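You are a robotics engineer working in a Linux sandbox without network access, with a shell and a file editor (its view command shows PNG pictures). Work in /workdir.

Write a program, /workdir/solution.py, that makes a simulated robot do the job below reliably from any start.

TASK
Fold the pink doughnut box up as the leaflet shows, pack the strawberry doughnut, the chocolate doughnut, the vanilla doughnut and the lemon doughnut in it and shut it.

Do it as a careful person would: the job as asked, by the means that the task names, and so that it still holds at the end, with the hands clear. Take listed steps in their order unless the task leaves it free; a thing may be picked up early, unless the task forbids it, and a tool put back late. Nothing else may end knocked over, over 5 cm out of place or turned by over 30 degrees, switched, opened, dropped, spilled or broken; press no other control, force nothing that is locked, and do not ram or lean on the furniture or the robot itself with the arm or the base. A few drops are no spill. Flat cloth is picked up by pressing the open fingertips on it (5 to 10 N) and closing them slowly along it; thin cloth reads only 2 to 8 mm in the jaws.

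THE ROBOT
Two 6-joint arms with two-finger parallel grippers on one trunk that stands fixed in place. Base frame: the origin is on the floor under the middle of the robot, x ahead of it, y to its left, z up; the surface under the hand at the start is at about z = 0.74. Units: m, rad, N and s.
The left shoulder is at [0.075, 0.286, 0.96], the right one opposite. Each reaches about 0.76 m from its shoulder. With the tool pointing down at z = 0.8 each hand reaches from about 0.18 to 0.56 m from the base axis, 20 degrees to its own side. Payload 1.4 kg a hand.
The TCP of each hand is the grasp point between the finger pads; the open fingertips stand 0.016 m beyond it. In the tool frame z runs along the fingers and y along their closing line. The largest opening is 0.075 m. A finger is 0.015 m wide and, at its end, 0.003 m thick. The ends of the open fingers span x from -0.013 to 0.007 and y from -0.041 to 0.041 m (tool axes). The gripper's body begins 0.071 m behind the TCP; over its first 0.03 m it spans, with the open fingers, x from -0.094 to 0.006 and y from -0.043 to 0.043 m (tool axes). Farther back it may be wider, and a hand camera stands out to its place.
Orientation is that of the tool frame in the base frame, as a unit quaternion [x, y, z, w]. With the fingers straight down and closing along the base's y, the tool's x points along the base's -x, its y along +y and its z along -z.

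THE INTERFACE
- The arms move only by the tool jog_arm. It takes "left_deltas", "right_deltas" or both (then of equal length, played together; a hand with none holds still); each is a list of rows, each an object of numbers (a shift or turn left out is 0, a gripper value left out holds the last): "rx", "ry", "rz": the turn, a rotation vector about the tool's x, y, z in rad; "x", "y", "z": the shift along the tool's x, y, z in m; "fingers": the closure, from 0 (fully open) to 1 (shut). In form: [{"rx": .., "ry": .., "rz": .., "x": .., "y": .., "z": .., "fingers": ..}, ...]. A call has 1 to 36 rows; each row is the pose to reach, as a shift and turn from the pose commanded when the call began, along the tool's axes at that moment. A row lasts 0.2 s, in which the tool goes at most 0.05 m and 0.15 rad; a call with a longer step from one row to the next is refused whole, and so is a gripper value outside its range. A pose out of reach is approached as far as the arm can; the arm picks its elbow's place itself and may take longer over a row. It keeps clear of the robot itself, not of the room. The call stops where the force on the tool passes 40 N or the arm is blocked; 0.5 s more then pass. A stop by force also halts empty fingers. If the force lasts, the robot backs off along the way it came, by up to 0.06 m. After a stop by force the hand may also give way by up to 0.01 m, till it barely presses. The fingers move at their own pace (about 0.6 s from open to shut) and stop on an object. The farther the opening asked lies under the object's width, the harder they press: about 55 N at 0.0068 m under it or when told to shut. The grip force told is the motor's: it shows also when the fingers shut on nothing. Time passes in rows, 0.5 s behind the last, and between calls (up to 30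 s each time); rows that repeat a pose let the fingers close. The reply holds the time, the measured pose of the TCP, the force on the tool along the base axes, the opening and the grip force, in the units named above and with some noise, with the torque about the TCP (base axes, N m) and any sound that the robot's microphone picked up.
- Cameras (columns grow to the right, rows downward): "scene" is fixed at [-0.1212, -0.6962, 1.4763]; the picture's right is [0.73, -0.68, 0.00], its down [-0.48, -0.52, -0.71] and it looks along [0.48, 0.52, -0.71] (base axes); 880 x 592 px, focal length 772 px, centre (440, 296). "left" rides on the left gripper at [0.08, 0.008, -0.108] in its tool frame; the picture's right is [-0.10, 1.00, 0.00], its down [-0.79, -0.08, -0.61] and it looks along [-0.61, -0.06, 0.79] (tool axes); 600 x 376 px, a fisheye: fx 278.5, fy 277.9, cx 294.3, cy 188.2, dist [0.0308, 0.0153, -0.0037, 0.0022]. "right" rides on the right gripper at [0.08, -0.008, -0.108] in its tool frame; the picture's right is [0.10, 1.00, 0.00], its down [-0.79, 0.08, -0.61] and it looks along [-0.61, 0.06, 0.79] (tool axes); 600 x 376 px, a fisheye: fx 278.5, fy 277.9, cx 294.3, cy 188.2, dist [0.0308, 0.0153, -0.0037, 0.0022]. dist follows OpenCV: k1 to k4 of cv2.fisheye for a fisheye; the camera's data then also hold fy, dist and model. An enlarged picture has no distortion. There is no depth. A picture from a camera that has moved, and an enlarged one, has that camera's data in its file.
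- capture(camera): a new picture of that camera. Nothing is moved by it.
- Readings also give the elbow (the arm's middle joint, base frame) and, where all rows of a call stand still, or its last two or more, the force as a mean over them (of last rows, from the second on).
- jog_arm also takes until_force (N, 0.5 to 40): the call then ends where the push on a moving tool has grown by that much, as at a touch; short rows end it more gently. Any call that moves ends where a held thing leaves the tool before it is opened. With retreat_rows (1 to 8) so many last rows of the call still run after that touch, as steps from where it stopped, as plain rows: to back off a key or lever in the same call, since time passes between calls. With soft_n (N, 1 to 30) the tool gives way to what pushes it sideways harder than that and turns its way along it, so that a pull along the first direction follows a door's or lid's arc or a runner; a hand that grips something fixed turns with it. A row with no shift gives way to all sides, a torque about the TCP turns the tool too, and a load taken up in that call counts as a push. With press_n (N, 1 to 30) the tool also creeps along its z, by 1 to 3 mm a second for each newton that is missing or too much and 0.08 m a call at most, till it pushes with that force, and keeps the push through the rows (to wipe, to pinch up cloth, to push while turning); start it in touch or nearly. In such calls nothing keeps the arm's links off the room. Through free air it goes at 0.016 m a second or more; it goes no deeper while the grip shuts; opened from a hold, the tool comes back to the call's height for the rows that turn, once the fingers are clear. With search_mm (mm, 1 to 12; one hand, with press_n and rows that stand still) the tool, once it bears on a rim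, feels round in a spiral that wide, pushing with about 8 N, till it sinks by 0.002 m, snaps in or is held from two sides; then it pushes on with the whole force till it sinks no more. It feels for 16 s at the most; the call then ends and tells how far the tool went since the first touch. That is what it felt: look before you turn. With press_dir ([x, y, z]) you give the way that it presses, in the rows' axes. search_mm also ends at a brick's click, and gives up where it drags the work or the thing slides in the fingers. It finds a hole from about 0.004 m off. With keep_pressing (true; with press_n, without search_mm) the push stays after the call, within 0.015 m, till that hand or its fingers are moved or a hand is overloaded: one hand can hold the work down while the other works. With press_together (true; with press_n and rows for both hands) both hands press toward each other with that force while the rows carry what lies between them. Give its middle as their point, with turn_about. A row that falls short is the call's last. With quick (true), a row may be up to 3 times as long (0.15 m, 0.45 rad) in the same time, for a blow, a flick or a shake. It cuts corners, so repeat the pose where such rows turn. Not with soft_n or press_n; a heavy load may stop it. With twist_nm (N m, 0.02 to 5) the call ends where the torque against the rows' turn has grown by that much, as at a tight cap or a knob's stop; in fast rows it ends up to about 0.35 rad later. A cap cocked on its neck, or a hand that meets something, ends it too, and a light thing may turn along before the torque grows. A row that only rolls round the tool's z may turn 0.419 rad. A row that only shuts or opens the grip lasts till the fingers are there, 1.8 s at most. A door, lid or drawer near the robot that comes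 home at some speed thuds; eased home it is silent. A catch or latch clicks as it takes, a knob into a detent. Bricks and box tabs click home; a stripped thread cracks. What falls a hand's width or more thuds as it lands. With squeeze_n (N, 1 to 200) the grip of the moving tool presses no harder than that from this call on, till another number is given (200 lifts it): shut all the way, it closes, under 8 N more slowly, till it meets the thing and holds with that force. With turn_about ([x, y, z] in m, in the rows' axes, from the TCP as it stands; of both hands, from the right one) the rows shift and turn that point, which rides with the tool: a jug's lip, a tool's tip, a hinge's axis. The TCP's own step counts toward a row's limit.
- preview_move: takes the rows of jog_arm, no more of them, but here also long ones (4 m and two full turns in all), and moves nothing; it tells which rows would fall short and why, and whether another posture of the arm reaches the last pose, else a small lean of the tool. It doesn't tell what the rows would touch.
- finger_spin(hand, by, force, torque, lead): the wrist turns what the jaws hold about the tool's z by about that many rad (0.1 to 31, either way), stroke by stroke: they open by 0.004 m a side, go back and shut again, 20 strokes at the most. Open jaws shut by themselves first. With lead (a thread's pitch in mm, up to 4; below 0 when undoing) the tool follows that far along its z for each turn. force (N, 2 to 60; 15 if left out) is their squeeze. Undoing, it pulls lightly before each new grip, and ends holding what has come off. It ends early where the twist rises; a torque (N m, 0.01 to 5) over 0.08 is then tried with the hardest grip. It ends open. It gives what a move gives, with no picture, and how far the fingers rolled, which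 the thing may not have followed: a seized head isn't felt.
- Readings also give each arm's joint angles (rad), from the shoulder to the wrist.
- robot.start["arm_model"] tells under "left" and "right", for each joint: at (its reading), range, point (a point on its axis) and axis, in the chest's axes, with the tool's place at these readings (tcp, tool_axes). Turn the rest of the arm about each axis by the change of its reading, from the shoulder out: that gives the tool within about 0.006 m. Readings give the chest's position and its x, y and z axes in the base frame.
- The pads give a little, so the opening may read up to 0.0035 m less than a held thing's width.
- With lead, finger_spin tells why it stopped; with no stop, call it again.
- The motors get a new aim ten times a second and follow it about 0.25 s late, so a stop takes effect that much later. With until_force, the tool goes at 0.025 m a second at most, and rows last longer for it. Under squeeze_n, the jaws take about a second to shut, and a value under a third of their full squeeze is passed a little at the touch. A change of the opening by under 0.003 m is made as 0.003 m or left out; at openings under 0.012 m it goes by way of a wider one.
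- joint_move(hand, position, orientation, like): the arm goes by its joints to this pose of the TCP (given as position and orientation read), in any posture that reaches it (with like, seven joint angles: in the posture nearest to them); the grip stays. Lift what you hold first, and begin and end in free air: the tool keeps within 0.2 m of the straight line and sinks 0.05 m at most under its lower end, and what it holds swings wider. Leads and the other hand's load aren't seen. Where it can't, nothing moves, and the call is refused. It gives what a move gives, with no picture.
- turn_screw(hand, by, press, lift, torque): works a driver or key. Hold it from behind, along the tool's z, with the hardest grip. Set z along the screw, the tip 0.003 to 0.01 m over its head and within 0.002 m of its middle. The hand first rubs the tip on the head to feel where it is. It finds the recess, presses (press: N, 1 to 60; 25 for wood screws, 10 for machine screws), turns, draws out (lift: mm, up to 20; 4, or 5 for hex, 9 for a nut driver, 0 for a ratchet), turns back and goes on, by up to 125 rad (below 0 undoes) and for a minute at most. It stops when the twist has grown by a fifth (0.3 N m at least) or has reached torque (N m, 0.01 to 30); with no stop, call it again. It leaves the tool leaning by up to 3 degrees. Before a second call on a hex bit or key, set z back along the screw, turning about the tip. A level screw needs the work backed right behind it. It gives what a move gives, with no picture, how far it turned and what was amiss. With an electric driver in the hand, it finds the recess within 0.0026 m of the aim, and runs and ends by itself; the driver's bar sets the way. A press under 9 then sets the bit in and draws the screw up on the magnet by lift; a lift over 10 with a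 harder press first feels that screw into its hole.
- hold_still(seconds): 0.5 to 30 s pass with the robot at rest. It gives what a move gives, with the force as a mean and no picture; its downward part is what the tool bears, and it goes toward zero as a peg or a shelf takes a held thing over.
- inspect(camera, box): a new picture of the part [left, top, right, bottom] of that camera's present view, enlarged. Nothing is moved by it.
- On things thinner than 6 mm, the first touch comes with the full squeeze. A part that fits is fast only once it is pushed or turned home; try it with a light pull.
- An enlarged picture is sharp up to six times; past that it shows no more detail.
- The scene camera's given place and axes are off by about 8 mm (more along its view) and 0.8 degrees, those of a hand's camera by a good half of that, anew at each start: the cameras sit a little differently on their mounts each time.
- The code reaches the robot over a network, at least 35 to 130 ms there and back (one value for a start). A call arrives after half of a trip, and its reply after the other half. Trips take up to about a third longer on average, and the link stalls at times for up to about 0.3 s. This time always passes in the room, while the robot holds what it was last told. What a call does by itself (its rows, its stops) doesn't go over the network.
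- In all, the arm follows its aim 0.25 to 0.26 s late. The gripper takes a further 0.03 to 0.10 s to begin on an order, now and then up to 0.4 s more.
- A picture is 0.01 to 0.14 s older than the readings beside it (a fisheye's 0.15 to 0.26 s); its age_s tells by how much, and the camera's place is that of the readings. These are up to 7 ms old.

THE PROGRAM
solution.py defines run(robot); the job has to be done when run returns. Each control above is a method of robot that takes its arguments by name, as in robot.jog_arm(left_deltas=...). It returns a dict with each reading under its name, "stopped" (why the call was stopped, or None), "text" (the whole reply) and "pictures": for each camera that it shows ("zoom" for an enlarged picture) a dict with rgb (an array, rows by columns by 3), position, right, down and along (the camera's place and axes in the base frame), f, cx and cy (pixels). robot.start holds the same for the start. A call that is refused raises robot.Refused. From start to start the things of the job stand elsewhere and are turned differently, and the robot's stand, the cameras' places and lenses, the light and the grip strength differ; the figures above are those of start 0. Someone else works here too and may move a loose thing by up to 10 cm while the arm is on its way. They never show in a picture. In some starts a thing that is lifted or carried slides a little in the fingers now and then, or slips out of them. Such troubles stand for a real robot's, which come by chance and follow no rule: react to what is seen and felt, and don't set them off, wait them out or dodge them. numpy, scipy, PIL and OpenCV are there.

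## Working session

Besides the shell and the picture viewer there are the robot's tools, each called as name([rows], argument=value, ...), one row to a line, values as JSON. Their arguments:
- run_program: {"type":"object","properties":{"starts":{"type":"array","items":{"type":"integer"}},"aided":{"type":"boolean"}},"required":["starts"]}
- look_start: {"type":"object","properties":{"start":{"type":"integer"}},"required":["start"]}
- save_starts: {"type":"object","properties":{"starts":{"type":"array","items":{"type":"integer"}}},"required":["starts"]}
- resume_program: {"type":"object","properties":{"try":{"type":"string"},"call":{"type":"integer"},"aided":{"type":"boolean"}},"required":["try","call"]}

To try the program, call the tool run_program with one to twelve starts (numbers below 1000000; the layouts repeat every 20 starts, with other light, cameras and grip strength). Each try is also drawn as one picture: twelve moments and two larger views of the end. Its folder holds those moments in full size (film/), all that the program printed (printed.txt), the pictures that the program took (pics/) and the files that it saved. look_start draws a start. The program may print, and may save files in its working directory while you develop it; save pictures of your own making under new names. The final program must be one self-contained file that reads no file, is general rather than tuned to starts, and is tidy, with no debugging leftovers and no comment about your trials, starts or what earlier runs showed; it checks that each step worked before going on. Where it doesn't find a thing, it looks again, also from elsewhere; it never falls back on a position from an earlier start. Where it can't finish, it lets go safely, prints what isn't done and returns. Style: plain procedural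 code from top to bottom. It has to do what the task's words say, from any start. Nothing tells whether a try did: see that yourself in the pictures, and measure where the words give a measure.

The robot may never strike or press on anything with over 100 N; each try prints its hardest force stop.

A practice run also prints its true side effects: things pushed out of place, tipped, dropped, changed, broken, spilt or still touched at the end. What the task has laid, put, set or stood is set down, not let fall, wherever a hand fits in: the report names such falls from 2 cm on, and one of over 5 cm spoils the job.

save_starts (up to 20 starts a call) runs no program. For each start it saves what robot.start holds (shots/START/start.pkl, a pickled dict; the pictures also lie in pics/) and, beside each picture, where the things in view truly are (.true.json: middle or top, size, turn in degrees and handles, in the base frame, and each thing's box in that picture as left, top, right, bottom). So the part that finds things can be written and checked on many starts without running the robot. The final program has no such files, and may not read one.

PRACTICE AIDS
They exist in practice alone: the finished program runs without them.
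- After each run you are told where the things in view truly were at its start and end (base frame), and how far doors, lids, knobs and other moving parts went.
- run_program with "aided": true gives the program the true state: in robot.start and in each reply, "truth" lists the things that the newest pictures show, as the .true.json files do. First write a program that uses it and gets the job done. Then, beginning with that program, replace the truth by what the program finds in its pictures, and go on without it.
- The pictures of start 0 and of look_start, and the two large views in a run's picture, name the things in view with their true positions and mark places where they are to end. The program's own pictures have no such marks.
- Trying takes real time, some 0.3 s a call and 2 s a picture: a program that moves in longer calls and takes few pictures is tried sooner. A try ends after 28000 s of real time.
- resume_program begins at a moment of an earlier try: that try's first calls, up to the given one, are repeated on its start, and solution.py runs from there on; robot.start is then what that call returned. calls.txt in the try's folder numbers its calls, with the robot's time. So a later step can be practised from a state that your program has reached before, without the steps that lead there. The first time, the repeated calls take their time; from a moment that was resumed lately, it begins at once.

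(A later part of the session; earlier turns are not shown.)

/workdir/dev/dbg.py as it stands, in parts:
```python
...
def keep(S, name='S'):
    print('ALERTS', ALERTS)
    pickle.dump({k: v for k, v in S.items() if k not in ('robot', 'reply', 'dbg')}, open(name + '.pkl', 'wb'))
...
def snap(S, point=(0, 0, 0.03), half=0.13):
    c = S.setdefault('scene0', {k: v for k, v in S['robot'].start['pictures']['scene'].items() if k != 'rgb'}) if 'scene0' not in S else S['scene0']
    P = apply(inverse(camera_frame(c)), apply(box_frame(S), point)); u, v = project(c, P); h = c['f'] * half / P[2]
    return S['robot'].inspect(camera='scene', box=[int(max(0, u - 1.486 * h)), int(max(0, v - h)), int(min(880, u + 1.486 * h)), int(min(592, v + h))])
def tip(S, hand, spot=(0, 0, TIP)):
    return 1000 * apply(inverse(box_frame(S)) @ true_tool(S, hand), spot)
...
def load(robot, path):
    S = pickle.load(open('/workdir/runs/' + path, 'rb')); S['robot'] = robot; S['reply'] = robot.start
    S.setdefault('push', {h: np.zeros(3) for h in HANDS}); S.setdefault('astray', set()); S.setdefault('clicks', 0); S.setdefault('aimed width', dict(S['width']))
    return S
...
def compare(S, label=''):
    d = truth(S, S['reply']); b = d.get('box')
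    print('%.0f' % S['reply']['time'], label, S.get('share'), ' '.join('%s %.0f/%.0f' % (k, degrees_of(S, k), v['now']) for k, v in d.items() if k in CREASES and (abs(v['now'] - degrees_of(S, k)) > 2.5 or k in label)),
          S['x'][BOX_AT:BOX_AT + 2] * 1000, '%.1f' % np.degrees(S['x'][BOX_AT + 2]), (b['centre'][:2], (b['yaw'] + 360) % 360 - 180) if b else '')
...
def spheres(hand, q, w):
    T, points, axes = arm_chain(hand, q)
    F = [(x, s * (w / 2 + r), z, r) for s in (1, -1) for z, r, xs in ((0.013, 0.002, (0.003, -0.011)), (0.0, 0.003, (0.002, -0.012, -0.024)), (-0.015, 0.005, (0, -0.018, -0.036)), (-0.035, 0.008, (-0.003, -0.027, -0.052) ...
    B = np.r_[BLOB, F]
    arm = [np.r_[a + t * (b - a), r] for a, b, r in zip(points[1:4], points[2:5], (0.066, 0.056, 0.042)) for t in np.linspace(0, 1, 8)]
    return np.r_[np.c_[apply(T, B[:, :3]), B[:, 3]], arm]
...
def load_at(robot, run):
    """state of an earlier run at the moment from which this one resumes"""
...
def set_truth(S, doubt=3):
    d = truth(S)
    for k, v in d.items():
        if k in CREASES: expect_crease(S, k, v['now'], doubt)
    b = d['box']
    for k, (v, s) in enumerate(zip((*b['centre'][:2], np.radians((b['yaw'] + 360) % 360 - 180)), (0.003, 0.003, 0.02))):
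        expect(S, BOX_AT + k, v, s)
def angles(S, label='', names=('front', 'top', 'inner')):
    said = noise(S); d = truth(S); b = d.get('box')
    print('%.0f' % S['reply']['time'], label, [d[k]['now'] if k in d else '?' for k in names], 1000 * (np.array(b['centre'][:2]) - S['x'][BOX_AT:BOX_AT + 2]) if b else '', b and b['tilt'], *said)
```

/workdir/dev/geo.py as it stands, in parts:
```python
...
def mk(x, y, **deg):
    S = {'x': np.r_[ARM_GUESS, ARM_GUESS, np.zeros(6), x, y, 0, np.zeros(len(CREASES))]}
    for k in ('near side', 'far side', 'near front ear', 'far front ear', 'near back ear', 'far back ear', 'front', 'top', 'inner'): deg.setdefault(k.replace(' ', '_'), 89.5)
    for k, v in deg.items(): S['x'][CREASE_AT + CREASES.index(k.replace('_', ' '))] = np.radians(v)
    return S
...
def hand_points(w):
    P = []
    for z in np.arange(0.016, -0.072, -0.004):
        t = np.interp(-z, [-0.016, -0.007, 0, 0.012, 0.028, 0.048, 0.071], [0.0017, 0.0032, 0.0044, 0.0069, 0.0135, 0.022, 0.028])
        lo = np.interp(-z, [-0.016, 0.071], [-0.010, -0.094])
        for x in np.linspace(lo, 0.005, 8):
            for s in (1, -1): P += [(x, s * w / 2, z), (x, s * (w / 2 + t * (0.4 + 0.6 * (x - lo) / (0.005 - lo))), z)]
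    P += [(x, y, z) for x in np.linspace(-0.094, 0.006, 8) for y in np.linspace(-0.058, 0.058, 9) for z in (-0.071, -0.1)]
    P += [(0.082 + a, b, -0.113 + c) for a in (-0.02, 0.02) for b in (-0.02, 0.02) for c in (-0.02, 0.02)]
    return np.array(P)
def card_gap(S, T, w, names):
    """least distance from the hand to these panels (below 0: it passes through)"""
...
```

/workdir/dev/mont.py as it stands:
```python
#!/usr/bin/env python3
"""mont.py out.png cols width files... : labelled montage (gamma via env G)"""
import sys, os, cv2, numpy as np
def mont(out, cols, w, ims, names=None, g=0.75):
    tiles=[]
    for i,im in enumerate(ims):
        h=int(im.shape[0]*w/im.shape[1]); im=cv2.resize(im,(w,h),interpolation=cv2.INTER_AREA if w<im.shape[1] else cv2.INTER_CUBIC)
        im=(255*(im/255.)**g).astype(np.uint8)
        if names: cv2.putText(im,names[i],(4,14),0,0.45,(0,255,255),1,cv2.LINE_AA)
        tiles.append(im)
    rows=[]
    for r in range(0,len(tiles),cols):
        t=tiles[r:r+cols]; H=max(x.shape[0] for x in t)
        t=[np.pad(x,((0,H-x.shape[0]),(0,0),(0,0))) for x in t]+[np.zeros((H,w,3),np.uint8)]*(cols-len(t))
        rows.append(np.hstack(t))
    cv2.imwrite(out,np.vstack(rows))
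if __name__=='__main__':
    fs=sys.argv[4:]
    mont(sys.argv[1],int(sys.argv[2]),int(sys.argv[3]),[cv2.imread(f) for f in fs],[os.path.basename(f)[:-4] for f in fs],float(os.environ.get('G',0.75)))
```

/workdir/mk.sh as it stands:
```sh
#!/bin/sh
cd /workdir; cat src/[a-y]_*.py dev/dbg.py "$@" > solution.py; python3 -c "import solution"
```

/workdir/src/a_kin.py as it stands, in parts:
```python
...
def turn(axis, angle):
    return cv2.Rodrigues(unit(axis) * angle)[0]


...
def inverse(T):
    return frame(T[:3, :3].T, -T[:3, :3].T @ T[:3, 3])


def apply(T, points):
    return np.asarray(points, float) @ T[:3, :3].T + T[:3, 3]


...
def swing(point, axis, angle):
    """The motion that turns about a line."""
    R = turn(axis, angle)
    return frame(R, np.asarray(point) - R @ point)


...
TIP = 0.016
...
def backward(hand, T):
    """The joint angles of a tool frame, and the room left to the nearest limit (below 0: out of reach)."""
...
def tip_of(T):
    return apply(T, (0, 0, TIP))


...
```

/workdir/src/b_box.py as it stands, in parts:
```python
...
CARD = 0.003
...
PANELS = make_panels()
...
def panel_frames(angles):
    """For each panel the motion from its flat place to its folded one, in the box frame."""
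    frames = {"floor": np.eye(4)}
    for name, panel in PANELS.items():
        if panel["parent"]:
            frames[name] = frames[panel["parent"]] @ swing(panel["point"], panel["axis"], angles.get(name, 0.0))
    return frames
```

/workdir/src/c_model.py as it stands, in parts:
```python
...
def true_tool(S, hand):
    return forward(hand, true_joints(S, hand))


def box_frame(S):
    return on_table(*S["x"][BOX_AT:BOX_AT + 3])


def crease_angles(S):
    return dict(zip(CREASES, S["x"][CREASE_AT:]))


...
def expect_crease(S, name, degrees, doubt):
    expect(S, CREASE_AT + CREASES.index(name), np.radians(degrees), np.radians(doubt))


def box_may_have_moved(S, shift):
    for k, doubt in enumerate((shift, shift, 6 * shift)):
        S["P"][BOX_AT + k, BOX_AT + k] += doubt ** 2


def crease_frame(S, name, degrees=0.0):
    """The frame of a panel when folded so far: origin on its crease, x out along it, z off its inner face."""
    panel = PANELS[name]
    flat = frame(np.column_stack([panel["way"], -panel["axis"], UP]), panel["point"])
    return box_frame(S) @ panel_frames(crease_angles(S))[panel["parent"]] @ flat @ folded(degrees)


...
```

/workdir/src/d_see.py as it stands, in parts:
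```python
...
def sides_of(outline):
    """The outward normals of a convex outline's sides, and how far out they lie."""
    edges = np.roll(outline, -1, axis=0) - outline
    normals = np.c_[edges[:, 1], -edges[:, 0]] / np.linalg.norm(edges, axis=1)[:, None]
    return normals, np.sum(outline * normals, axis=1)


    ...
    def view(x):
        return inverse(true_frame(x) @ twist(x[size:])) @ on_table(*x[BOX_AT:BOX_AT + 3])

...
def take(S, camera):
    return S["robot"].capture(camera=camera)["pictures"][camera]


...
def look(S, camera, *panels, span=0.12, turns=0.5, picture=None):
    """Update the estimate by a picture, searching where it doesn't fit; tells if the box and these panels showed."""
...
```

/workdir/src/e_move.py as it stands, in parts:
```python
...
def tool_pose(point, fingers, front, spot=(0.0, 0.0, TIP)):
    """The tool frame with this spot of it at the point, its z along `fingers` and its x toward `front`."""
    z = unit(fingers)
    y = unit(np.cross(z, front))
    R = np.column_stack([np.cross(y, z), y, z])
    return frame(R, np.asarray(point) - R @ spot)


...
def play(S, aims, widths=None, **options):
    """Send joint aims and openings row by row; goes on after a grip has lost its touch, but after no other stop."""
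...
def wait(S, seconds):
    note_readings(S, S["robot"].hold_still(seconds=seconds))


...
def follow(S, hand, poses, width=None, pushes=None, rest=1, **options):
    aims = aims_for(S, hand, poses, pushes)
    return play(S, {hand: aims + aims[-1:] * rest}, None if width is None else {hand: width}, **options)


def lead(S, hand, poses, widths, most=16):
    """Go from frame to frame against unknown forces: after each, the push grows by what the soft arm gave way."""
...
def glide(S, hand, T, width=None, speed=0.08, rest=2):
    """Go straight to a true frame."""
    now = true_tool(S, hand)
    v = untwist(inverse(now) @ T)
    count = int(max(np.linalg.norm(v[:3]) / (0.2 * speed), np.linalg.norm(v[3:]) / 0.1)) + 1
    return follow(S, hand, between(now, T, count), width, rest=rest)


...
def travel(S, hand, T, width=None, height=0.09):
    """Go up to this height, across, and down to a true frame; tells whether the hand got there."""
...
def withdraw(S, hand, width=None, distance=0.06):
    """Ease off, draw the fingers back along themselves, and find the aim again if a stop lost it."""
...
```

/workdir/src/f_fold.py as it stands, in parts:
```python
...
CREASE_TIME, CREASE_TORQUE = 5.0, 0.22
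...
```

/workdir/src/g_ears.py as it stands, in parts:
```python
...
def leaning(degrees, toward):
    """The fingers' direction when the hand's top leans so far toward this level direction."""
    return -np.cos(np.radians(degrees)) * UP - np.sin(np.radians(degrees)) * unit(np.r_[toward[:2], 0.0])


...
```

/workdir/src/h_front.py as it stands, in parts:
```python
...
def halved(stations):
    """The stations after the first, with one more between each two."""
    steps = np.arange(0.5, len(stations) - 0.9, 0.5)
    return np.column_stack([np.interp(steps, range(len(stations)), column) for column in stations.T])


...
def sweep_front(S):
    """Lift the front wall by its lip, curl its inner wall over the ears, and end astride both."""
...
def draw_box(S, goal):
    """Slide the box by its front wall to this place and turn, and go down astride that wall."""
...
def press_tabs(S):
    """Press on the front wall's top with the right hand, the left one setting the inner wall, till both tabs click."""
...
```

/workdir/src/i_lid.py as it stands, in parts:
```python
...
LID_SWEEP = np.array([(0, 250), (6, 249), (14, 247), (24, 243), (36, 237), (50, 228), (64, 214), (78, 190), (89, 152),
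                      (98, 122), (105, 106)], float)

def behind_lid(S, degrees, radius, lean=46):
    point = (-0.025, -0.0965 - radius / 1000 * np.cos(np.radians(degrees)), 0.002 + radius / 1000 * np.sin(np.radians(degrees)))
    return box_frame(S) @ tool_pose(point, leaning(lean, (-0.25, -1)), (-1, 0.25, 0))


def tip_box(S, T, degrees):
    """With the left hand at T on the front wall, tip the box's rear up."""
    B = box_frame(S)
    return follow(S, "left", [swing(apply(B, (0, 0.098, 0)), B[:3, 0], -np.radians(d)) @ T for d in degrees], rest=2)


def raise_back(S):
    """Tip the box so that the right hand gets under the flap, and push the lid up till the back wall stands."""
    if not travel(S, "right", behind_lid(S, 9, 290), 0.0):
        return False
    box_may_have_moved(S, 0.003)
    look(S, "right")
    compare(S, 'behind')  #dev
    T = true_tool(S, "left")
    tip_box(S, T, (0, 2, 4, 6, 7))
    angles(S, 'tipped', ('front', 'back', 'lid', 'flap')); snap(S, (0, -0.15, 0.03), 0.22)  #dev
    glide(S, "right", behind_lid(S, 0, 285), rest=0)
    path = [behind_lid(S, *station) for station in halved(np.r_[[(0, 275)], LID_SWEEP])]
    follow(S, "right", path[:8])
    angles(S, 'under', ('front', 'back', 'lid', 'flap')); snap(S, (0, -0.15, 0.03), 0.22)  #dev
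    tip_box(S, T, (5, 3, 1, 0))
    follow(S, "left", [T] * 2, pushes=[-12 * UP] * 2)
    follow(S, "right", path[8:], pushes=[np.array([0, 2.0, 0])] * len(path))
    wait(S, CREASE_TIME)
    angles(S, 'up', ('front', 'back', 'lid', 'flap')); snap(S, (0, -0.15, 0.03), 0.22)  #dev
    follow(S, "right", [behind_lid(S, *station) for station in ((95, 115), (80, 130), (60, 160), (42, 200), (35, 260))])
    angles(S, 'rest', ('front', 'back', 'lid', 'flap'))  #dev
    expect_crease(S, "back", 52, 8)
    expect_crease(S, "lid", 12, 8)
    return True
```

```bash
cd /workdir && cat > a.py <<'E'
from dev.geo import *
def bl(S, degrees, radius, k, X, lean=46):
    point = (X, -0.0965 - radius / 1000 * np.cos(np.radians(degrees)), 0.002 + radius / 1000 * np.sin(np.radians(degrees)))
    return box_frame(S) @ tool_pose(point, leaning(lean, (-k, -1)), (-1, k, 0))
st = [(5,280),(0,275)] + list(LID_SWEEP[::2])
for k in (0.25, 0.5, 0.8):
  for X in (-0.04, 0.0):
   for x, y in ((0.34, -0.12), (0.37, -0.205)):
    S = mk(x, y)
    Q = [backward('right', bl(S, *s, k, X)) for s in st]
    print(k, X, x, y, ' '.join('%.2f' % q[1] for q in Q), np.round(Q[1][0], 2).tolist(), [int(1000*v) for v in apply(bl(S,105,106,k,X), (0.082,0,-0.113))])
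E
python3 a.py
```

```text
0.25 -0.04 0.34 -0.12 0.20 0.26 0.36 0.25 0.16 0.25 0.72 0.61 [-0.92, 1.08, 1.38, 1.26, 0.6, 0.86] [197, -259, 933]
0.25 -0.04 0.37 -0.205 -0.64 -0.53 -0.10 -0.15 -0.14 0.01 0.44 0.73 [-0.98, 1.63, 0.24, 1.88, 0.57, 0.91] [227, -344, 933]
0.25 0.0 0.34 -0.12 0.14 0.21 0.32 0.22 0.15 0.27 0.72 0.73 [-0.85, 1.16, 1.2, 1.31, 0.63, 0.78] [237, -259, 933]
0.25 0.0 0.37 -0.205 -1.12 -1.01 -0.49 -0.38 -0.21 -0.01 0.44 0.72 [-0.91, 1.62, 0.24, 1.85, 0.6, 0.85] [267, -344, 933]
0.5 -0.04 0.34 -0.12 0.38 0.45 0.55 0.43 0.33 0.42 0.60 0.43 [-0.98, 1.0, 1.55, 1.07, 0.68, 0.68] [185, -235, 933]
0.5 -0.04 0.37 -0.205 -0.08 -0.00 0.16 0.08 0.06 0.20 0.65 0.72 [-1.03, 1.38, 0.74, 1.52, 0.65, 0.74] [215, -320, 933]
0.5 0.0 0.34 -0.12 0.36 0.43 0.54 0.43 0.35 0.48 0.73 0.58 [-0.9, 1.05, 1.42, 1.09, 0.71, 0.59] [225, -235, 933]
0.5 0.0 0.37 -0.205 -0.39 -0.32 0.08 0.03 0.04 0.22 0.69 0.72 [-0.96, 1.62, 0.24, 1.74, 0.69, 0.66] [255, -320, 933]
0.8 -0.04 0.34 -0.12 0.59 0.66 0.76 0.63 0.51 0.59 0.44 0.27 [-1.03, 0.91, 1.73, 0.86, 0.74, 0.49] [178, -210, 933]
0.8 -0.04 0.37 -0.205 0.22 0.29 0.42 0.32 0.27 0.40 0.73 0.55 [-1.07, 1.21, 1.08, 1.23, 0.73, 0.54] [208, -295, 933]
0.8 0.0 0.34 -0.12 0.61 0.68 0.74 0.67 0.57 0.69 0.56 0.42 [-0.94, 0.95, 1.63, 0.84, 0.77, 0.38] [218, -210, 933]
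0.8 0.0 0.37 -0.205 0.19 0.26 0.40 0.32 0.29 0.45 0.74 0.69 [-1.0, 1.29, 0.91, 1.26, 0.75, 0.45] [248, -295, 933]
```

```bash
cd /workdir && python3 - <<'E'
s=open('src/i_lid.py').read()
a=s.index('def behind_lid'); b=s.index('def tip_box')
s=s[:a]+'''def behind_lid(S, degrees, radius):
    """The shut right hand behind the lid; low down it leans toward the near side as well, to spare its reach."""
    point = np.array([0, -0.0965, 0.002]) + radius / 1000 * turn((-1, 0, 0), np.radians(degrees)) @ (0, -1, 0)
    aside = np.interp(degrees, (25, 70), (0.75, 0.15))
    return box_frame(S) @ tool_pose(point, leaning(46, (-aside, -1)), (-1, aside, 0))


'''+s[b:]
s=s.replace("behind_lid(S, 9, 290)","behind_lid(S, 7, 288)").replace("(42, 200), (35, 260))","(42, 200), (38, 250))")
open('src/i_lid.py','w').write(s)
E
cat > dev/exp27.py <<'E'
def run(robot):
    S = load(robot, '030_start2/S.pkl')
    print(sweep_front(S))
    withdraw(S, 'right')
    travel(S, 'right', box_frame(S) @ tool_pose((0.03, -0.05, 0.08), leaning(25, (0, -1)), (0, -1, 0)), 0.0, height=0.07)
    print(draw_box(S, np.array([0.35, -0.14, 0.0])))
    ok = press_tabs(S)
    angles(S, 'end')
    if ok:
        follow(S, 'left', [true_tool(S, 'left')] * 4, 0.005)
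        raise_back(S)
    keep(S)
E
./mk.sh dev/exp27.py; cat > a.py <<'E'
from dev.geo import *
st = [(7,288),(0,285)] + list(LID_SWEEP) + [(60,160),(42,200),(38,250)]
for x, y in ((0.34, -0.12), (0.37, -0.205)):
    S = mk(x, y)
    print(' '.join('%.2f' % backward('right', behind_lid(S, *s))[1] for s in st), 1000*tip_of(behind_lid(S, 90, 100)))
E
python3 a.py
```

```text
0.51 0.60 0.75 0.69 0.63 0.57 0.43 0.31 0.26 0.39 0.65 0.72 0.72 0.55 0.54 0.34 [ 340.  -216.5  842. ]
0.06 0.13 0.36 0.32 0.28 0.25 0.13 0.02 -0.02 0.10 0.34 0.51 0.61 0.26 0.25 0.04 [ 370.  -301.5  842. ]
```

resume_program(try="030_start2", call=170, aided=true)

```text
start 2: the program ran to its end; ended at 500 s after 109 calls; force stops 0; side effects: doughnut box is still touched; doughnut box front is still touched; doughnut box inner is still touched; picture: runs/044_start2/film.png
truly, at the start (base frame, m): pink doughnut box middle [0.439, -0.141, 0.741], turned 176.0 degrees; strawberry doughnut middle [0.399, 0.247, 0.755], turned 175.0 degrees; pink doughnut box inside top [0.439, -0.143, 0.743], turned 176.0 degrees; chocolate doughnut middle [0.392, 0.162, 0.755], turned -114.0 degrees; vanilla doughnut middle [0.484, 0.241, 0.754], turned -44.0 degrees; lemon doughnut middle [0.477, 0.156, 0.755], turned 25.0 degrees; pink doughnut box right side middle [0.324, -0.133, 0.741], turned to 0.0 degrees (shut 90.0, open 0.0); doughnut tray middle [0.438, 0.201, 0.745], turned -94.0 degrees; pink doughnut box right front ear middle [0.333, -0.01, 0.741], turned to -0.0 degrees (shut 90.0, open 0.0); pink doughnut box right back ear middle [0.315, -0.252, 0.741], turned to 0.0 degrees (shut 90.0, open 0.0); pink doughnut box inner wall middle [0.452, 0.034, 0.741],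 turned to 0.0 degrees (shut 90.0, open 0.0); pink doughnut box front wall middle [0.448, -0.021, 0.741], turned to -0.0 degrees (shut 90.0, open 0.0); pink doughnut box wall top middle [0.45, 0.007, 0.741], turned to 0.0 degrees (shut 90.0, open 0.0); pink doughnut box back wall middle [0.43, -0.261, 0.741], turned to 0.0 degrees (shut 90.0, open 0.0); pink doughnut box left side middle [0.555, -0.149, 0.741], turned to 0.0 degrees (shut 90.0, open 0.0); pink doughnut box right lid wing middle [0.316, -0.372, 0.741], turned to 0.0 degrees (shut 90.0, open 0.0)
truly, at the end (base frame, m): pink doughnut box middle [0.343, -0.126, 0.741], turned 180.0 degrees; strawberry doughnut middle [0.399, 0.247, 0.755], turned 175.0 degrees; pink doughnut box inside top [0.343, -0.128, 0.743], turned 180.0 degrees; chocolate doughnut middle [0.392, 0.162, 0.755], turned -114.0 degrees; vanilla doughnut middle [0.484, 0.241, 0.754], turned -44.0 degrees; lemon doughnut middle [0.477, 0.156, 0.755], turned 25.0 degrees; pink doughnut box front wall middle [0.344, -0.029, 0.766], turned to 90.5 degrees (shut 90.0, open 0.0); pink doughnut box inner wall middle [0.344, -0.036, 0.767], turned to 101.8 degrees (shut 90.0, open 0.0); pink doughnut box wall top middle [0.344, -0.033, 0.79], turned to 78.6 degrees (shut 90.0, open 0.0); pink doughnut box left front ear middle [0.407, -0.033, 0.766], turned to 90.0 degrees (shut 90.0, open 0.0); pink doughnut box right front ear middle [0.281, -0.032, 0.766], turned to 90.0 degrees (shut 90.0, open 0.0); pink doughnut box lid flap middle [0.341, -0.368, 0.919], turned to 1.4 degrees (shut 90.0, open 0.0); pink doughnut box left side middle [0.435, -0.127, 0.766], turned to 88.8 degrees (shut 90.0, open 0.0); pink doughnut box right side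 middle [0.251, -0.125, 0.766], turned to 88.8 degrees (shut 90.0, open 0.0); pink doughnut box lid middle [0.342, -0.315, 0.822], turned to 61.0 degrees (shut 90.0, open 0.0); pink doughnut box right lid wing middle [0.236, -0.315, 0.825], turned to 0.9 degrees (shut 90.0, open 0.0)
truly, parts that move: pink doughnut box right side turns from 90 (shut) to 0 (open) degrees: 0 at the start, 0 to 88.8 on the way, 88.8 at the end; pink doughnut box right front ear turns from 90 (shut) to 0 (open) degrees: -0 at the start, -0 to 98.7 on the way, 90 at the end; pink doughnut box right back ear turns from 90 (shut) to 0 (open) degrees: 0 at the start, 0 to 89.6 on the way, 89.3 at the end; pink doughnut box inner wall turns from 90 (shut) to 0 (open) degrees: 0 at the start, 0 to 122.9 on the way, 101.8 at the end; pink doughnut box front wall turns from 90 (shut) to 0 (open) degrees: -0 at the start, -0 to 91.9 on the way, 90.5 at the end; pink doughnut box wall top turns from 90 (shut) to 0 (open) degrees: 0 at the start, -0.6 to 80.1 on the way, 78.6 at the end; pink doughnut box back wall turns from 90 (shut) to 0 (open) degrees: 0 at the start, 0 to 1 on the way, 0 at the end; pink doughnut box left side turns from 90 (shut) to 0 (open) degrees: 0 at the start, 0 to 88.8 on the way, 88.8 at the end
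374 front near 0.83 front -0/0 [ 343.  -248.2] -0.4 ([0.34, -0.246], 0.0)
63 43 [57.2 51.5] [98.2 31.2] 1.0 [91, 13, 87] [-2.   2.2] 0.0 0
65 31 [57.6 43.3] [94.4 30.5] 1.3 [91, 12, 104] [-2.   2.2] 0.0 0
68 21 [60.4 37.8] [93.6 29.5] 6.7 [90, 17, 112] [-2.   2.2] 0.0 0
75 15 [67.6 33.5] [93.9 28.1] 11.6 [90, 26, 115] [-2.   2.2] 0.0 0
True
drawn [78.9  8.3] [99.   8.5] 2.9 [90, 42, 122] [-7.  5.] 0.0 2
76 8 [77.5  5.5] [101.7   5.5] 0.8 [90, 37, 121] [-9.  9.] 0.0 0
78 4 [77.7  6.5] [101.    6.4] 10.5 [90, 36, 122] [-9.  9.] 0.0 0
83 4 [82.9  5.6] [99.7  5.6] 8.2 [90, 45, 123] [-9.  7.] 0.0 0
86 4 [86.7  4.8] [100.6   5. ] 10.2 [90, 50, 122] [-9.  7.] 0.0 0
True
443 press near 0.90 top 44/51 [ 343.1 -133.8] -0.2 ([0.341, -0.133], 0.0)
CLEARANCE -15 [46, 14]
[60.9 83.6 51.5] [0.2, -0.6, 23.2] 449  [90.5, 66.6, 107.6] [-2.1  0.8] 0
451 0.006 [90.4, 70.0, 110.1] [-2.1  0.8] 0
453 0.0125 [90.3, 73.4, 106.9] [-2.1  0.8] 0
454 0.006 [90.5, 73.7, 106.6] [-2.1  0.8] 0
456 0.016 [90.4, 76.8, 103.6] [-2.1  0.8] 0
CLEARANCE -7 [4, 14]
460 press near 0.85  [ 343.2 -133.7] -0.2 ([0.341, -0.133], 0.0)
CLEARANCE 4 [5, 14]
CLEARANCE 5 [5, 14]
CLEARANCE -10 [46, 14]
[58.9 87.1 50.9] [1.5, 2.6, 22.7] 467  [90.2, 80.1, 100.3] [-2.2  0.7] 0 heard: click, click
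CLEARANCE -3 [4, 14]
471 end [89.6, 80.1, 100.3] [-2.2  0.7] 0
478 behind near 0.74 top 75/80 near side 85/89 [ 343.  -136.1] 0.0 ([0.342, -0.132], 0.0)
481 tipped [89.6, '?', -1.0, 1.2] [-1.   8.1] 4
485 under [89.7, '?', 10.4, 1.2] [ 1.  12.1] 3
498 up [90.5, '?', 119.3, 1.4] [-0.  10.1] 0
500 rest [90.5, '?', 61.0, 1.4] [-0.  10.1] 0
ALERTS ['404 stopped in row 4 (left hand): the held thing left the tool; the comman', '411 stopped in row 2 (left hand): the held thing left the tool; the comman', '414 stopped in row 5 (left hand): the held thing left the tool; the comman', '420 stopped in row 2 (left hand): the held thing left the tool; the comman']
```

```bash
cd /workdir && ls runs/044_start2/pics/*zoom.png; python3 dev/mont.py /tmp/m.png 3 560 $(ls runs/044_start2/pics/*zoom.png) $(ls runs/044_start2/pics/*right.png | tail -1) $(ls runs/044_start2/pics/*scene.png | tail -1); tail -22 runs/044_start2/calls.txt | cut -c1-90
```

```text
runs/044_start2/pics/311_zoom.png
runs/044_start2/pics/315_zoom.png
runs/044_start2/pics/321_zoom.png
258 467.1 s capture
259 469.2 s jog_arm
260 471.2 s jog_arm
261 471.4 s capture
262 473.0 s jog_arm
263 478.1 s jog_arm
264 478.3 s capture
265 480.6 s jog_arm
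266 480.7 s capture
267 480.9 s inspect
268 482.1 s jog_arm
269 484.7 s jog_arm
270 484.8 s capture
271 484.9 s inspect
272 486.8 s jog_arm
273 488.2 s jog_arm
274 491.9 s jog_arm
275 497.5 s hold_still
276 497.7 s capture
277 497.8 s inspect
278 500.3 s jog_arm
279 500.4 s capture
```

View /tmp/m.png

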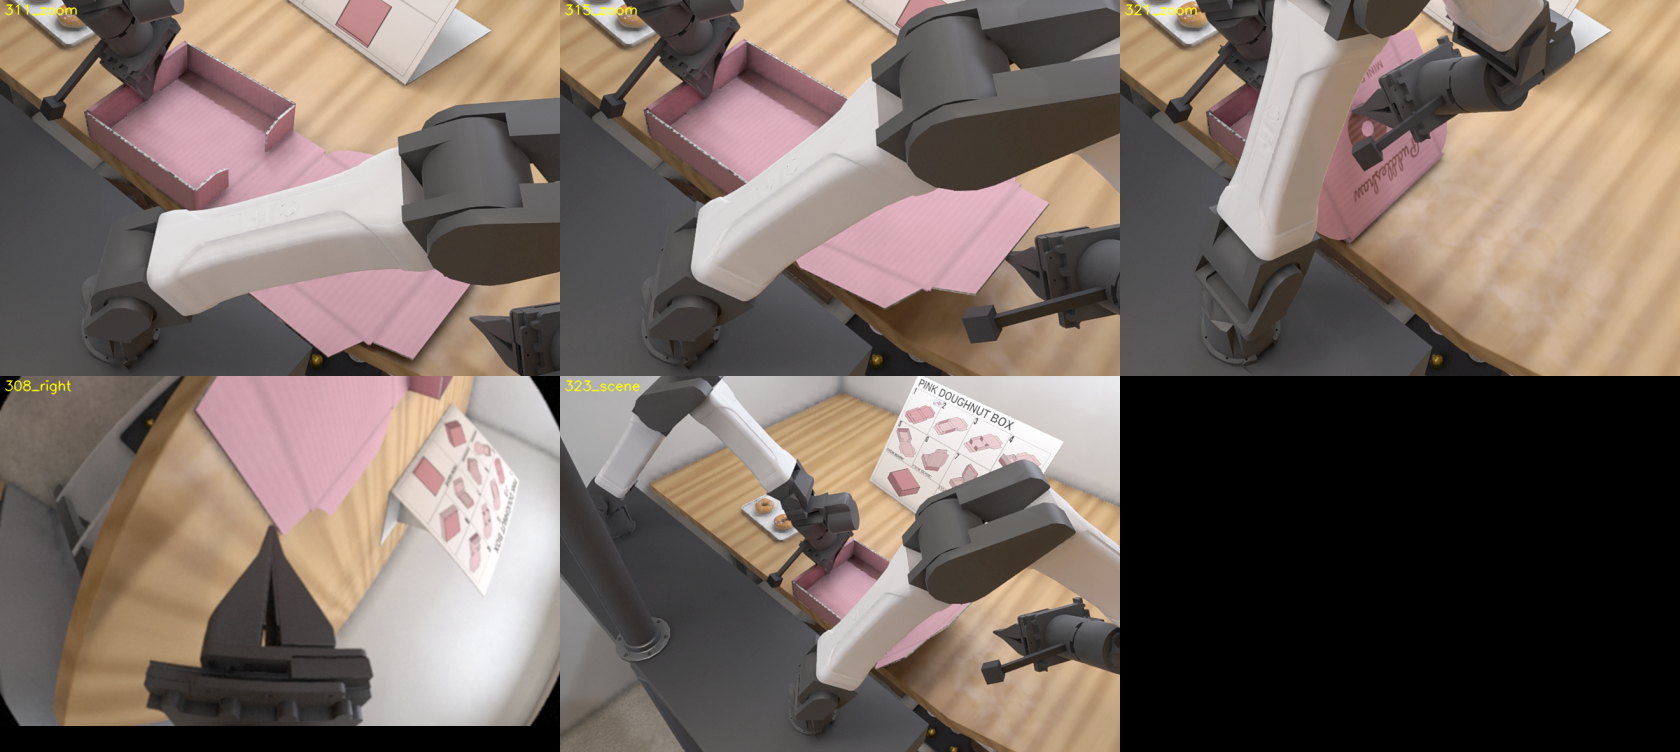

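```bash
cd /workdir
cat > src/i_lid.py <<'E'


# ---------------------------------------------------------------- the back wall, the lid's wings and its flap

# The right fingertips' y and z in mm: under the flap and up with the lid, down behind it, and up with the back wall.
LID_SWEEP = np.array([(-382, 2), (-348, 2), (-347, 25), (-343, 55), (-330, 95), (-305, 140), (-265, 178), (-215, 195),
                      (-195, 145), (-180, 85), (-165, 30), (-156, 6), (-144, 4)], float)
BACK_SWEEP = np.array([(-134, 4), (-130, 12), (-128, 22), (-123, 29), (-116, 33), (-107, 35), (-99, 35), (-94, 35)], float)


def behind_box(S, y, z):
    """The shut right hand behind the box (in mm); far back it leans toward the near side as well, to spare its reach."""
    aside = np.interp(y, (-300, -200), (0.75, 0.15))
    return box_frame(S) @ tool_pose((0, y / 1000, z / 1000), leaning(47, (-aside, -1)), (-1, aside, 0))


def tip_box(S, T, degrees, push):
    """With the left hand at T on the front wall, tip the box's rear up."""
    B = box_frame(S)
    poses = [swing(apply(B, (0, 0.098, 0)), B[:3, 0], -np.radians(d)) @ T for d in degrees]
    return follow(S, "left", poses, pushes=[np.array(push, float)] * len(poses), rest=2)


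def raise_back(S):
    """Tip the box so that the right hand gets under the lid and the back wall, and push that up against the ears."""
    if not travel(S, "right", behind_box(S, -382, 35), 0.0):
        return False
    box_may_have_moved(S, 0.003)
    look(S, "right")
    compare(S, 'behind')  #dev
    T = true_tool(S, "left")
    tip_box(S, T, (0, 0, 2, 4, 6, 8), (0, 0, -12))
    angles(S, 'tipped', ('front', 'back', 'lid', 'flap'))  #dev
    glide(S, "right", behind_box(S, *LID_SWEEP[0]), rest=0)
    follow(S, "right", [behind_box(S, *station) for station in halved(LID_SWEEP)], rest=0)
    angles(S, 'under', ('front', 'back', 'lid', 'flap')); print(tip(S, 'right'))  #dev
    lead(S, "right", [behind_box(S, *station) for station in BACK_SWEEP[:3]], 0.0, most=6)
    angles(S, 'lifted', ('front', 'back', 'lid', 'flap')); print(tip(S, 'right'), S['push']['right'])  #dev
    tip_box(S, T, (6, 4, 2, 0, -1), (0, -3, -22))
    angles(S, 'level', ('front', 'back', 'lid', 'flap')); print(tip(S, 'right'))  #dev
    lead(S, "right", [behind_box(S, *station) for station in BACK_SWEEP[[3, 4, 5, 6, 7, 7]]], 0.0, most=11)
    wait(S, CREASE_TIME)
    angles(S, 'up', ('front', 'back', 'lid', 'flap')); print(tip(S, 'right'), S['push']['right']); snap(S, (0, -0.15, 0.03), 0.22)  #dev
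    follow(S, "right", [behind_box(S, *station) for station in ((-105, 33), (-125, 30), (-160, 30), (-200, 45), (-250, 70))])
    angles(S, 'rest', ('front', 'back', 'lid', 'flap'))  #dev
    expect_crease(S, "back", 52, 8)
    expect_crease(S, "lid", 12, 8)
    return True
E
cat > dev/exp28.py <<'E'
def run(robot):
    S = load_at(robot, '044_start2')
    S['aimed width'] = {'left': 0.003, 'right': 0.0}
    play(S, {'left': [S['aim']['left']] * 2}, {'left': 0.002})
    set_truth(S)
    for k in ('back', 'lid'): expect_crease(S, k, 0, 1)
    raise_back(S)
    take(S, 'right')
    keep(S)
E
./mk.sh dev/exp28.py
```

```text
(no output)
```

resume_program(try="044_start2", call=263, aided=true)

```text
start 2: the program ran to its end; ended at 511 s after 27 calls; force stops 0; side effects: doughnut box is still touched; doughnut box front is still touched; doughnut box inner is still touched; picture: runs/045_start2/film.png
truly, at the start (base frame, m): pink doughnut box middle [0.439, -0.141, 0.741], turned 176.0 degrees; strawberry doughnut middle [0.399, 0.247, 0.755], turned 175.0 degrees; pink doughnut box inside top [0.439, -0.143, 0.743], turned 176.0 degrees; chocolate doughnut middle [0.392, 0.162, 0.755], turned -114.0 degrees; vanilla doughnut middle [0.484, 0.241, 0.754], turned -44.0 degrees; lemon doughnut middle [0.477, 0.156, 0.755], turned 25.0 degrees; pink doughnut box right side middle [0.324, -0.133, 0.741], turned to 0.0 degrees (shut 90.0, open 0.0); doughnut tray middle [0.438, 0.201, 0.745], turned -94.0 degrees; pink doughnut box right front ear middle [0.333, -0.01, 0.741], turned to -0.0 degrees (shut 90.0, open 0.0); pink doughnut box right back ear middle [0.315, -0.252, 0.741], turned to 0.0 degrees (shut 90.0, open 0.0); pink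 doughnut box inner wall middle [0.452, 0.034, 0.741], turned to 0.0 degrees (shut 90.0, open 0.0); pink doughnut box front wall middle [0.448, -0.021, 0.741], turned to -0.0 degrees (shut 90.0, open 0.0); pink doughnut box wall top middle [0.45, 0.007, 0.741], turned to 0.0 degrees (shut 90.0, open 0.0); pink doughnut box back wall middle [0.43, -0.261, 0.741], turned to 0.0 degrees (shut 90.0, open 0.0); pink doughnut box left side middle [0.555, -0.149, 0.741], turned to 0.0 degrees (shut 90.0, open 0.0); pink doughnut box right lid wing middle [0.316, -0.372, 0.741], turned to 0.0 degrees (shut 90.0, open 0.0)
truly, at the end (base frame, m): pink doughnut box middle [0.342, -0.129, 0.741], turned 179.0 degrees; strawberry doughnut middle [0.399, 0.247, 0.755], turned 175.0 degrees; pink doughnut box inside top [0.342, -0.131, 0.743], turned 179.0 degrees; chocolate doughnut middle [0.392, 0.162, 0.755], turned -114.0 degrees; vanilla doughnut middle [0.484, 0.241, 0.754], turned -44.0 degrees; lemon doughnut middle [0.477, 0.156, 0.755], turned 25.0 degrees; pink doughnut box front wall middle [0.344, -0.033, 0.766], turned to 90.5 degrees (shut 90.0, open 0.0); pink doughnut box inner wall middle [0.344, -0.04, 0.767], turned to 100.9 degrees (shut 90.0, open 0.0); pink doughnut box wall top middle [0.344, -0.037, 0.79], turned to 79.6 degrees (shut 90.0, open 0.0); pink doughnut box left front ear middle [0.406, -0.037, 0.766], turned to 90.0 degrees (shut 90.0, open 0.0); pink doughnut box right front ear middle [0.281, -0.035, 0.766], turned to 90.0 degrees (shut 90.0, open 0.0); pink doughnut box lid middle [0.34, -0.301, 0.856], turned to 25.6 degrees (shut 90.0, open 0.0); pink doughnut box left side middle [0.434, -0.131, 0.766], turned to 88.8 degrees (shut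 90.0, open 0.0); pink doughnut box right side middle [0.25, -0.128, 0.766], turned to 88.8 degrees (shut 90.0, open 0.0); pink doughnut box right lid wing middle [0.234, -0.301, 0.859], turned to 0.9 degrees (shut 90.0, open 0.0); pink doughnut box lid flap middle [0.339, -0.347, 0.956], turned to 0.3 degrees (shut 90.0, open 0.0)
truly, parts that move: pink doughnut box right side turns from 90 (shut) to 0 (open) degrees: 0 at the start, 0 to 88.8 on the way, 88.8 at the end; pink doughnut box right front ear turns from 90 (shut) to 0 (open) degrees: -0 at the start, -0 to 98.7 on the way, 90 at the end; pink doughnut box right back ear turns from 90 (shut) to 0 (open) degrees: 0 at the start, 0 to 90 on the way, 90 at the end; pink doughnut box inner wall turns from 90 (shut) to 0 (open) degrees: 0 at the start, 0 to 122.9 on the way, 100.9 at the end; pink doughnut box front wall turns from 90 (shut) to 0 (open) degrees: -0 at the start, -0 to 91.9 on the way, 90.5 at the end; pink doughnut box wall top turns from 90 (shut) to 0 (open) degrees: 0 at the start, -0.6 to 80.1 on the way, 79.6 at the end; pink doughnut box back wall turns from 90 (shut) to 0 (open) degrees: 0 at the start, 0 to 90.5 on the way, 90.5 at the end; pink doughnut box left side turns from 90 (shut) to 0 (open) degrees: 0 at the start, 0 to 88.8 on the way, 88.8 at the end
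resumed at 478.1 478.1
482 behind near 0.97  [ 342.6 -137.5] -0.9 ([0.342, -0.132], 0.0)
485 tipped [89.6, '?', -1.1, 1.2] [-0.6  6.5] 6
492 under [89.6, 10.1, 46.8, '?'] [-0.6  8.5] 4
[   1.1 -147.5    6.7]
495 lifted [90.1, 15.1, 47.5, '?'] [-0.6  8.5] 5
[   2.3 -132.    19. ] [-0.1  0.4  0.5]
497 level [90.5, 33.5, 34.7, '?'] [-0.6  8.5] 0
[   0.1 -130.3   20.1]
508 up [90.5, 90.5, 27.6, '?'] [-0.6  8.5] 0
[  1.6 -93.6  36. ] [-0.5  3.9  1.5]
511 rest [90.5, '?', 25.6, 0.3] [-0.6  8.5] 0
ALERTS []
```

```bash
cd /workdir
cat >> dev/geo.py <<'E'
def stand_gap(hand, q, w=0.02):
    A = spheres(hand, q, w)[:47]
    return (np.hypot(np.hypot(np.maximum(A[:,0]-0.15,0), np.maximum(A[:,2]-0.893,0)), np.maximum(np.abs(A[:,1])-0.43,0)) - A[:,3]).min()
def spans(ok, xs):
    out, a = [], None
    for o, x in zip(list(ok) + [False], list(xs) + [None]):
        if o and a is None: a = x
        if o: b = x
        if not o and a is not None: out.append('%d-%d' % (a, b)); a = None
    return ','.join(out) or '-'
E
cat > a.py <<'E'
from dev.geo import *
def wing_grip(S, name, side, slant, degrees, d=0.028, s=0.146):
    F = crease_frame(S, name, degrees); up = np.sign(F[2, 1]); a = np.radians(slant)
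    return F @ tool_pose((d, up * (s - 0.0905), 0), (-np.sin(a), -up * np.cos(a), 0), (side, 0, 0), (-0.003, 0, TIP))
A = np.arange(0, 171, 10)
for name in ('near wing', 'far wing'):
  for side in (1, -1):
    for slant in (-20, 0, 15, 30, 45):
        row = []
        for x, y in ((0.345, -0.125), (0.36, -0.205)):
          for lid in (10, 26, 45):
            S = mk(x, y, back=40, lid=lid); ok = []
            for a in A:
                T = wing_grip(S, name, side, slant, a); q, room = backward('right', T)
                ok.append(room > 0.04 and stand_gap('right', q) > 0.025 and min(card_gap(S, T, 0.003, ('lid', 'flap')).values()) > -0.001 * (1 + 3 * (a < 5)))
            row.append('%-11s' % spans(ok, A))
          row.append('|')
        print(name, '%2d %3d' % (side, slant), *row)
E
python3 a.py
```

```text
near wing  1 -20 -           -           -           | -           -           -           |
near wing  1   0 -           -           -           | -           -           -           |
near wing  1  15 50-110      50-110      50-100      | 50-110      50-110      50-110      |
near wing  1  30 10-140      0-120       0-80        | 0-130       0-130       0-100       |
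near wing  1  45 20-130      10-100      0-60        | 20-120      10-120      0-90        |
near wing -1 -20 -           -           -           | -           -           -           |
near wing -1   0 110-120     80-120      50-120      | 0-0         100-120     70-120      |
near wing -1  15 90-140      70-140      30-140      | 0-0,110-130 90-140      60-140      |
near wing -1  30 80-140      50-140      20-130      | 100-130     80-140      50-140      |
near wing -1  45 60-130      40-120      50-100      | 90-120      60-120      40-110      |
far wing  1 -20 -           -           -           | -           -           -           |
far wing  1   0 -           -           -           | -           -           -           |
far wing  1  15 60-110      60-110      80-110      | 100-110     70-110      70-110      |
far wing  1  30 70-140      70-140      90-140      | 80-140      80-140      80-140      |
far wing  1  45 80-140      80-140      100-140     | 80-140      80-140      90-140      |
far wing -1 -20 20-20       20-20       20-20       | 20-20       20-20       20-20       |
far wing -1   0 60-90       0-100       0-120       | -           70-90       0-110       |
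far wing -1  15 70-100      70-110      70-130      | 90-90       80-100      70-120      |
far wing -1  30 80-110      80-120      90-130      | 80-100      80-110      80-120      |
far wing -1  45 80-120      80-130      100-140     | 80-100      80-110      90-120      |
```

```bash
cd /workdir && sed -i 's/np.linspace(-0.058, 0.058, 9) for z in (-0.071, -0.1)/np.linspace(-0.043, 0.043, 9) for z in (-0.071, -0.085, -0.1)/' dev/geo.py && cat >> dev/geo.py <<'E'
def depth_gap(S, T, w, names):
    """gap between each finger (or the body) and the panels, by the side of the card on which most of it lies"""
    H = hand_points(w); P = apply(inverse(box_frame(S)) @ T, H); F = panel_frames(crease_angles(S)); out = 1.0
    groups = [(H[:, 2] > -0.0705) & (H[:, 1] > 0), (H[:, 2] > -0.0705) & (H[:, 1] < 0), H[:, 2] <= -0.0705]
    for n in names:
        L = apply(inverse(F[n]), P); normals, offsets = sides_of(PANELS[n]['outline'])
        d2 = (L[:, :2] @ normals.T - offsets).max(axis=1); dz = L[:, 2] - CARD / 2
        for g in groups:
            ins = g & (d2 < 0)
            if ins.any(): out = min(out, max(max(dz[ins].min(), -dz[ins].max()) - CARD / 2, d2[ins].min()))
            out = min(out, np.hypot(np.maximum(d2[g], 0), np.maximum(np.abs(dz[g]) - CARD / 2, 0)).min())
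    return out
E
cat > a.py <<'E'
from dev.geo import *
def wing_grip(S, name, side, slant, degrees, d=0.028, s=0.146):
    F = crease_frame(S, name, degrees); up = np.sign(F[2, 1]); a = np.radians(slant)
    return F @ tool_pose((d, up * (s - 0.0905), 0), (-np.sin(a), -up * np.cos(a), 0), (side, 0, 0), (-0.003, 0, TIP))
S = mk(0.345, -0.125, back=40, lid=26)
A = [0, 10, 20, 40, 60, 90, 120, 140, 150, 160]
print(A)
for side in (1, -1):
  for d, s in ((0.028, 0.146), (0.031, 0.151)):
    for slant in (0, 15, 30, 45):
        print(side, d, s, slant, [int(1000 * depth_gap(S, wing_grip(S, 'near wing', side, slant, a, d, s), 0.003, ('lid', 'flap'))) for a in A])
A = np.arange(0, 171, 10)
for name in ('near wing', 'far wing'):
  for side in (1, -1):
    for slant in (0, 15, 30, 45):
        row = []
        for x, y in ((0.345, -0.125), (0.36, -0.205)):
          for lid in (5, 26, 50):
            S = mk(x, y, back=40, lid=lid); ok = []
            for a in A:
                T = wing_grip(S, name, side, slant, a, 0.031, 0.151); q, room = backward('right', T)
                ok.append(room > 0.04 and stand_gap('right', q) > 0.025)
            row.append('%-11s' % spans(ok, A))
          row.append('|')
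        print(name, '%2d %3d' % (side, slant), *row)
E
python3 a.py
```

```text
[0, 10, 20, 40, 60, 90, 120, 140, 150, 160]
1 0.028 0.146 0 [0, -8, -13, -9, -13, -9, -11, -13, -14, -12]
1 0.028 0.146 15 [0, -2, -3, 0, 1, 0, -1, -7, -10, -12]
1 0.028 0.146 30 [11, 10, 11, 11, 11, 8, 3, 0, -3, -13]
1 0.028 0.146 45 [22, 21, 21, 22, 21, 21, 15, 8, 0, -12]
1 0.031 0.151 0 [0, -7, -9, -5, -6, -7, -6, -11, -11, -13]
1 0.031 0.151 15 [3, 3, 2, 0, 3, 3, 0, -3, -7, -10]
1 0.031 0.151 30 [15, 15, 15, 14, 15, 10, 5, 1, -2, -5]
1 0.031 0.151 45 [24, 24, 24, 24, 24, 24, 18, 10, 5, -11]
-1 0.028 0.146 0 [19, 19, 19, 19, 18, 18, 2, -8, -13, -18]
-1 0.028 0.146 15 [20, 20, 19, 19, 18, 18, 14, 3, -4, -13]
-1 0.028 0.146 30 [21, 20, 20, 20, 19, 19, 15, 7, 0, -15]
-1 0.028 0.146 45 [22, 22, 21, 21, 21, 20, 16, 10, 2, -13]
-1 0.031 0.151 0 [22, 21, 21, 22, 21, 21, 5, -5, -11, -16]
-1 0.031 0.151 15 [23, 23, 22, 22, 21, 21, 17, 5, -2, -10]
-1 0.031 0.151 30 [23, 23, 23, 23, 22, 22, 17, 11, 2, -10]
-1 0.031 0.151 45 [25, 25, 24, 24, 24, 23, 18, 12, 4, -12]
near wing  1   0 0-170       0-140       0-100       | -           0-150       0-120       |
near wing  1  15 0-160       0-130       0-90        | 0-120       0-150       0-110       |
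near wing  1  30 10-130      0-120       0-70        | 0-120       0-130       0-90        |
near wing  1  45 30-130      10-100      0-50        | 20-120      10-120      0-80        |
near wing -1   0 110-170     80-170      40-170      | -           100-170     60-170      |
near wing -1  15 100-150     70-170      30-170      | 0-0,110-110 90-160      50-170      |
near wing -1  30 90-130      50-140      10-110      | 100-120     80-130      40-130      |
near wing -1  45 70-130      30-120      60-80       | 90-120      60-120      40-110      |
far wing  1   0 30-70       50-170      80-170      | -           40-170      60-170      |
far wing  1  15 70-170      60-170      80-170      | 110-170     70-170      70-170      |
far wing  1  30 80-170      80-170      90-170      | 90-170      80-170      80-170      |
far wing  1  45 80-170      80-170      100-170     | 80-170      80-170      90-170      |
far wing -1   0 -           0-100       0-130       | -           80-90       10-110      |
far wing -1  15 80-90       70-110      80-130      | -           80-100      70-120      |
far wing -1  30 80-100      80-120      100-140     | 90-90       80-110      90-120      |
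far wing -1  45 80-110      90-130      100-140     | 80-100      80-110      90-120      |
```

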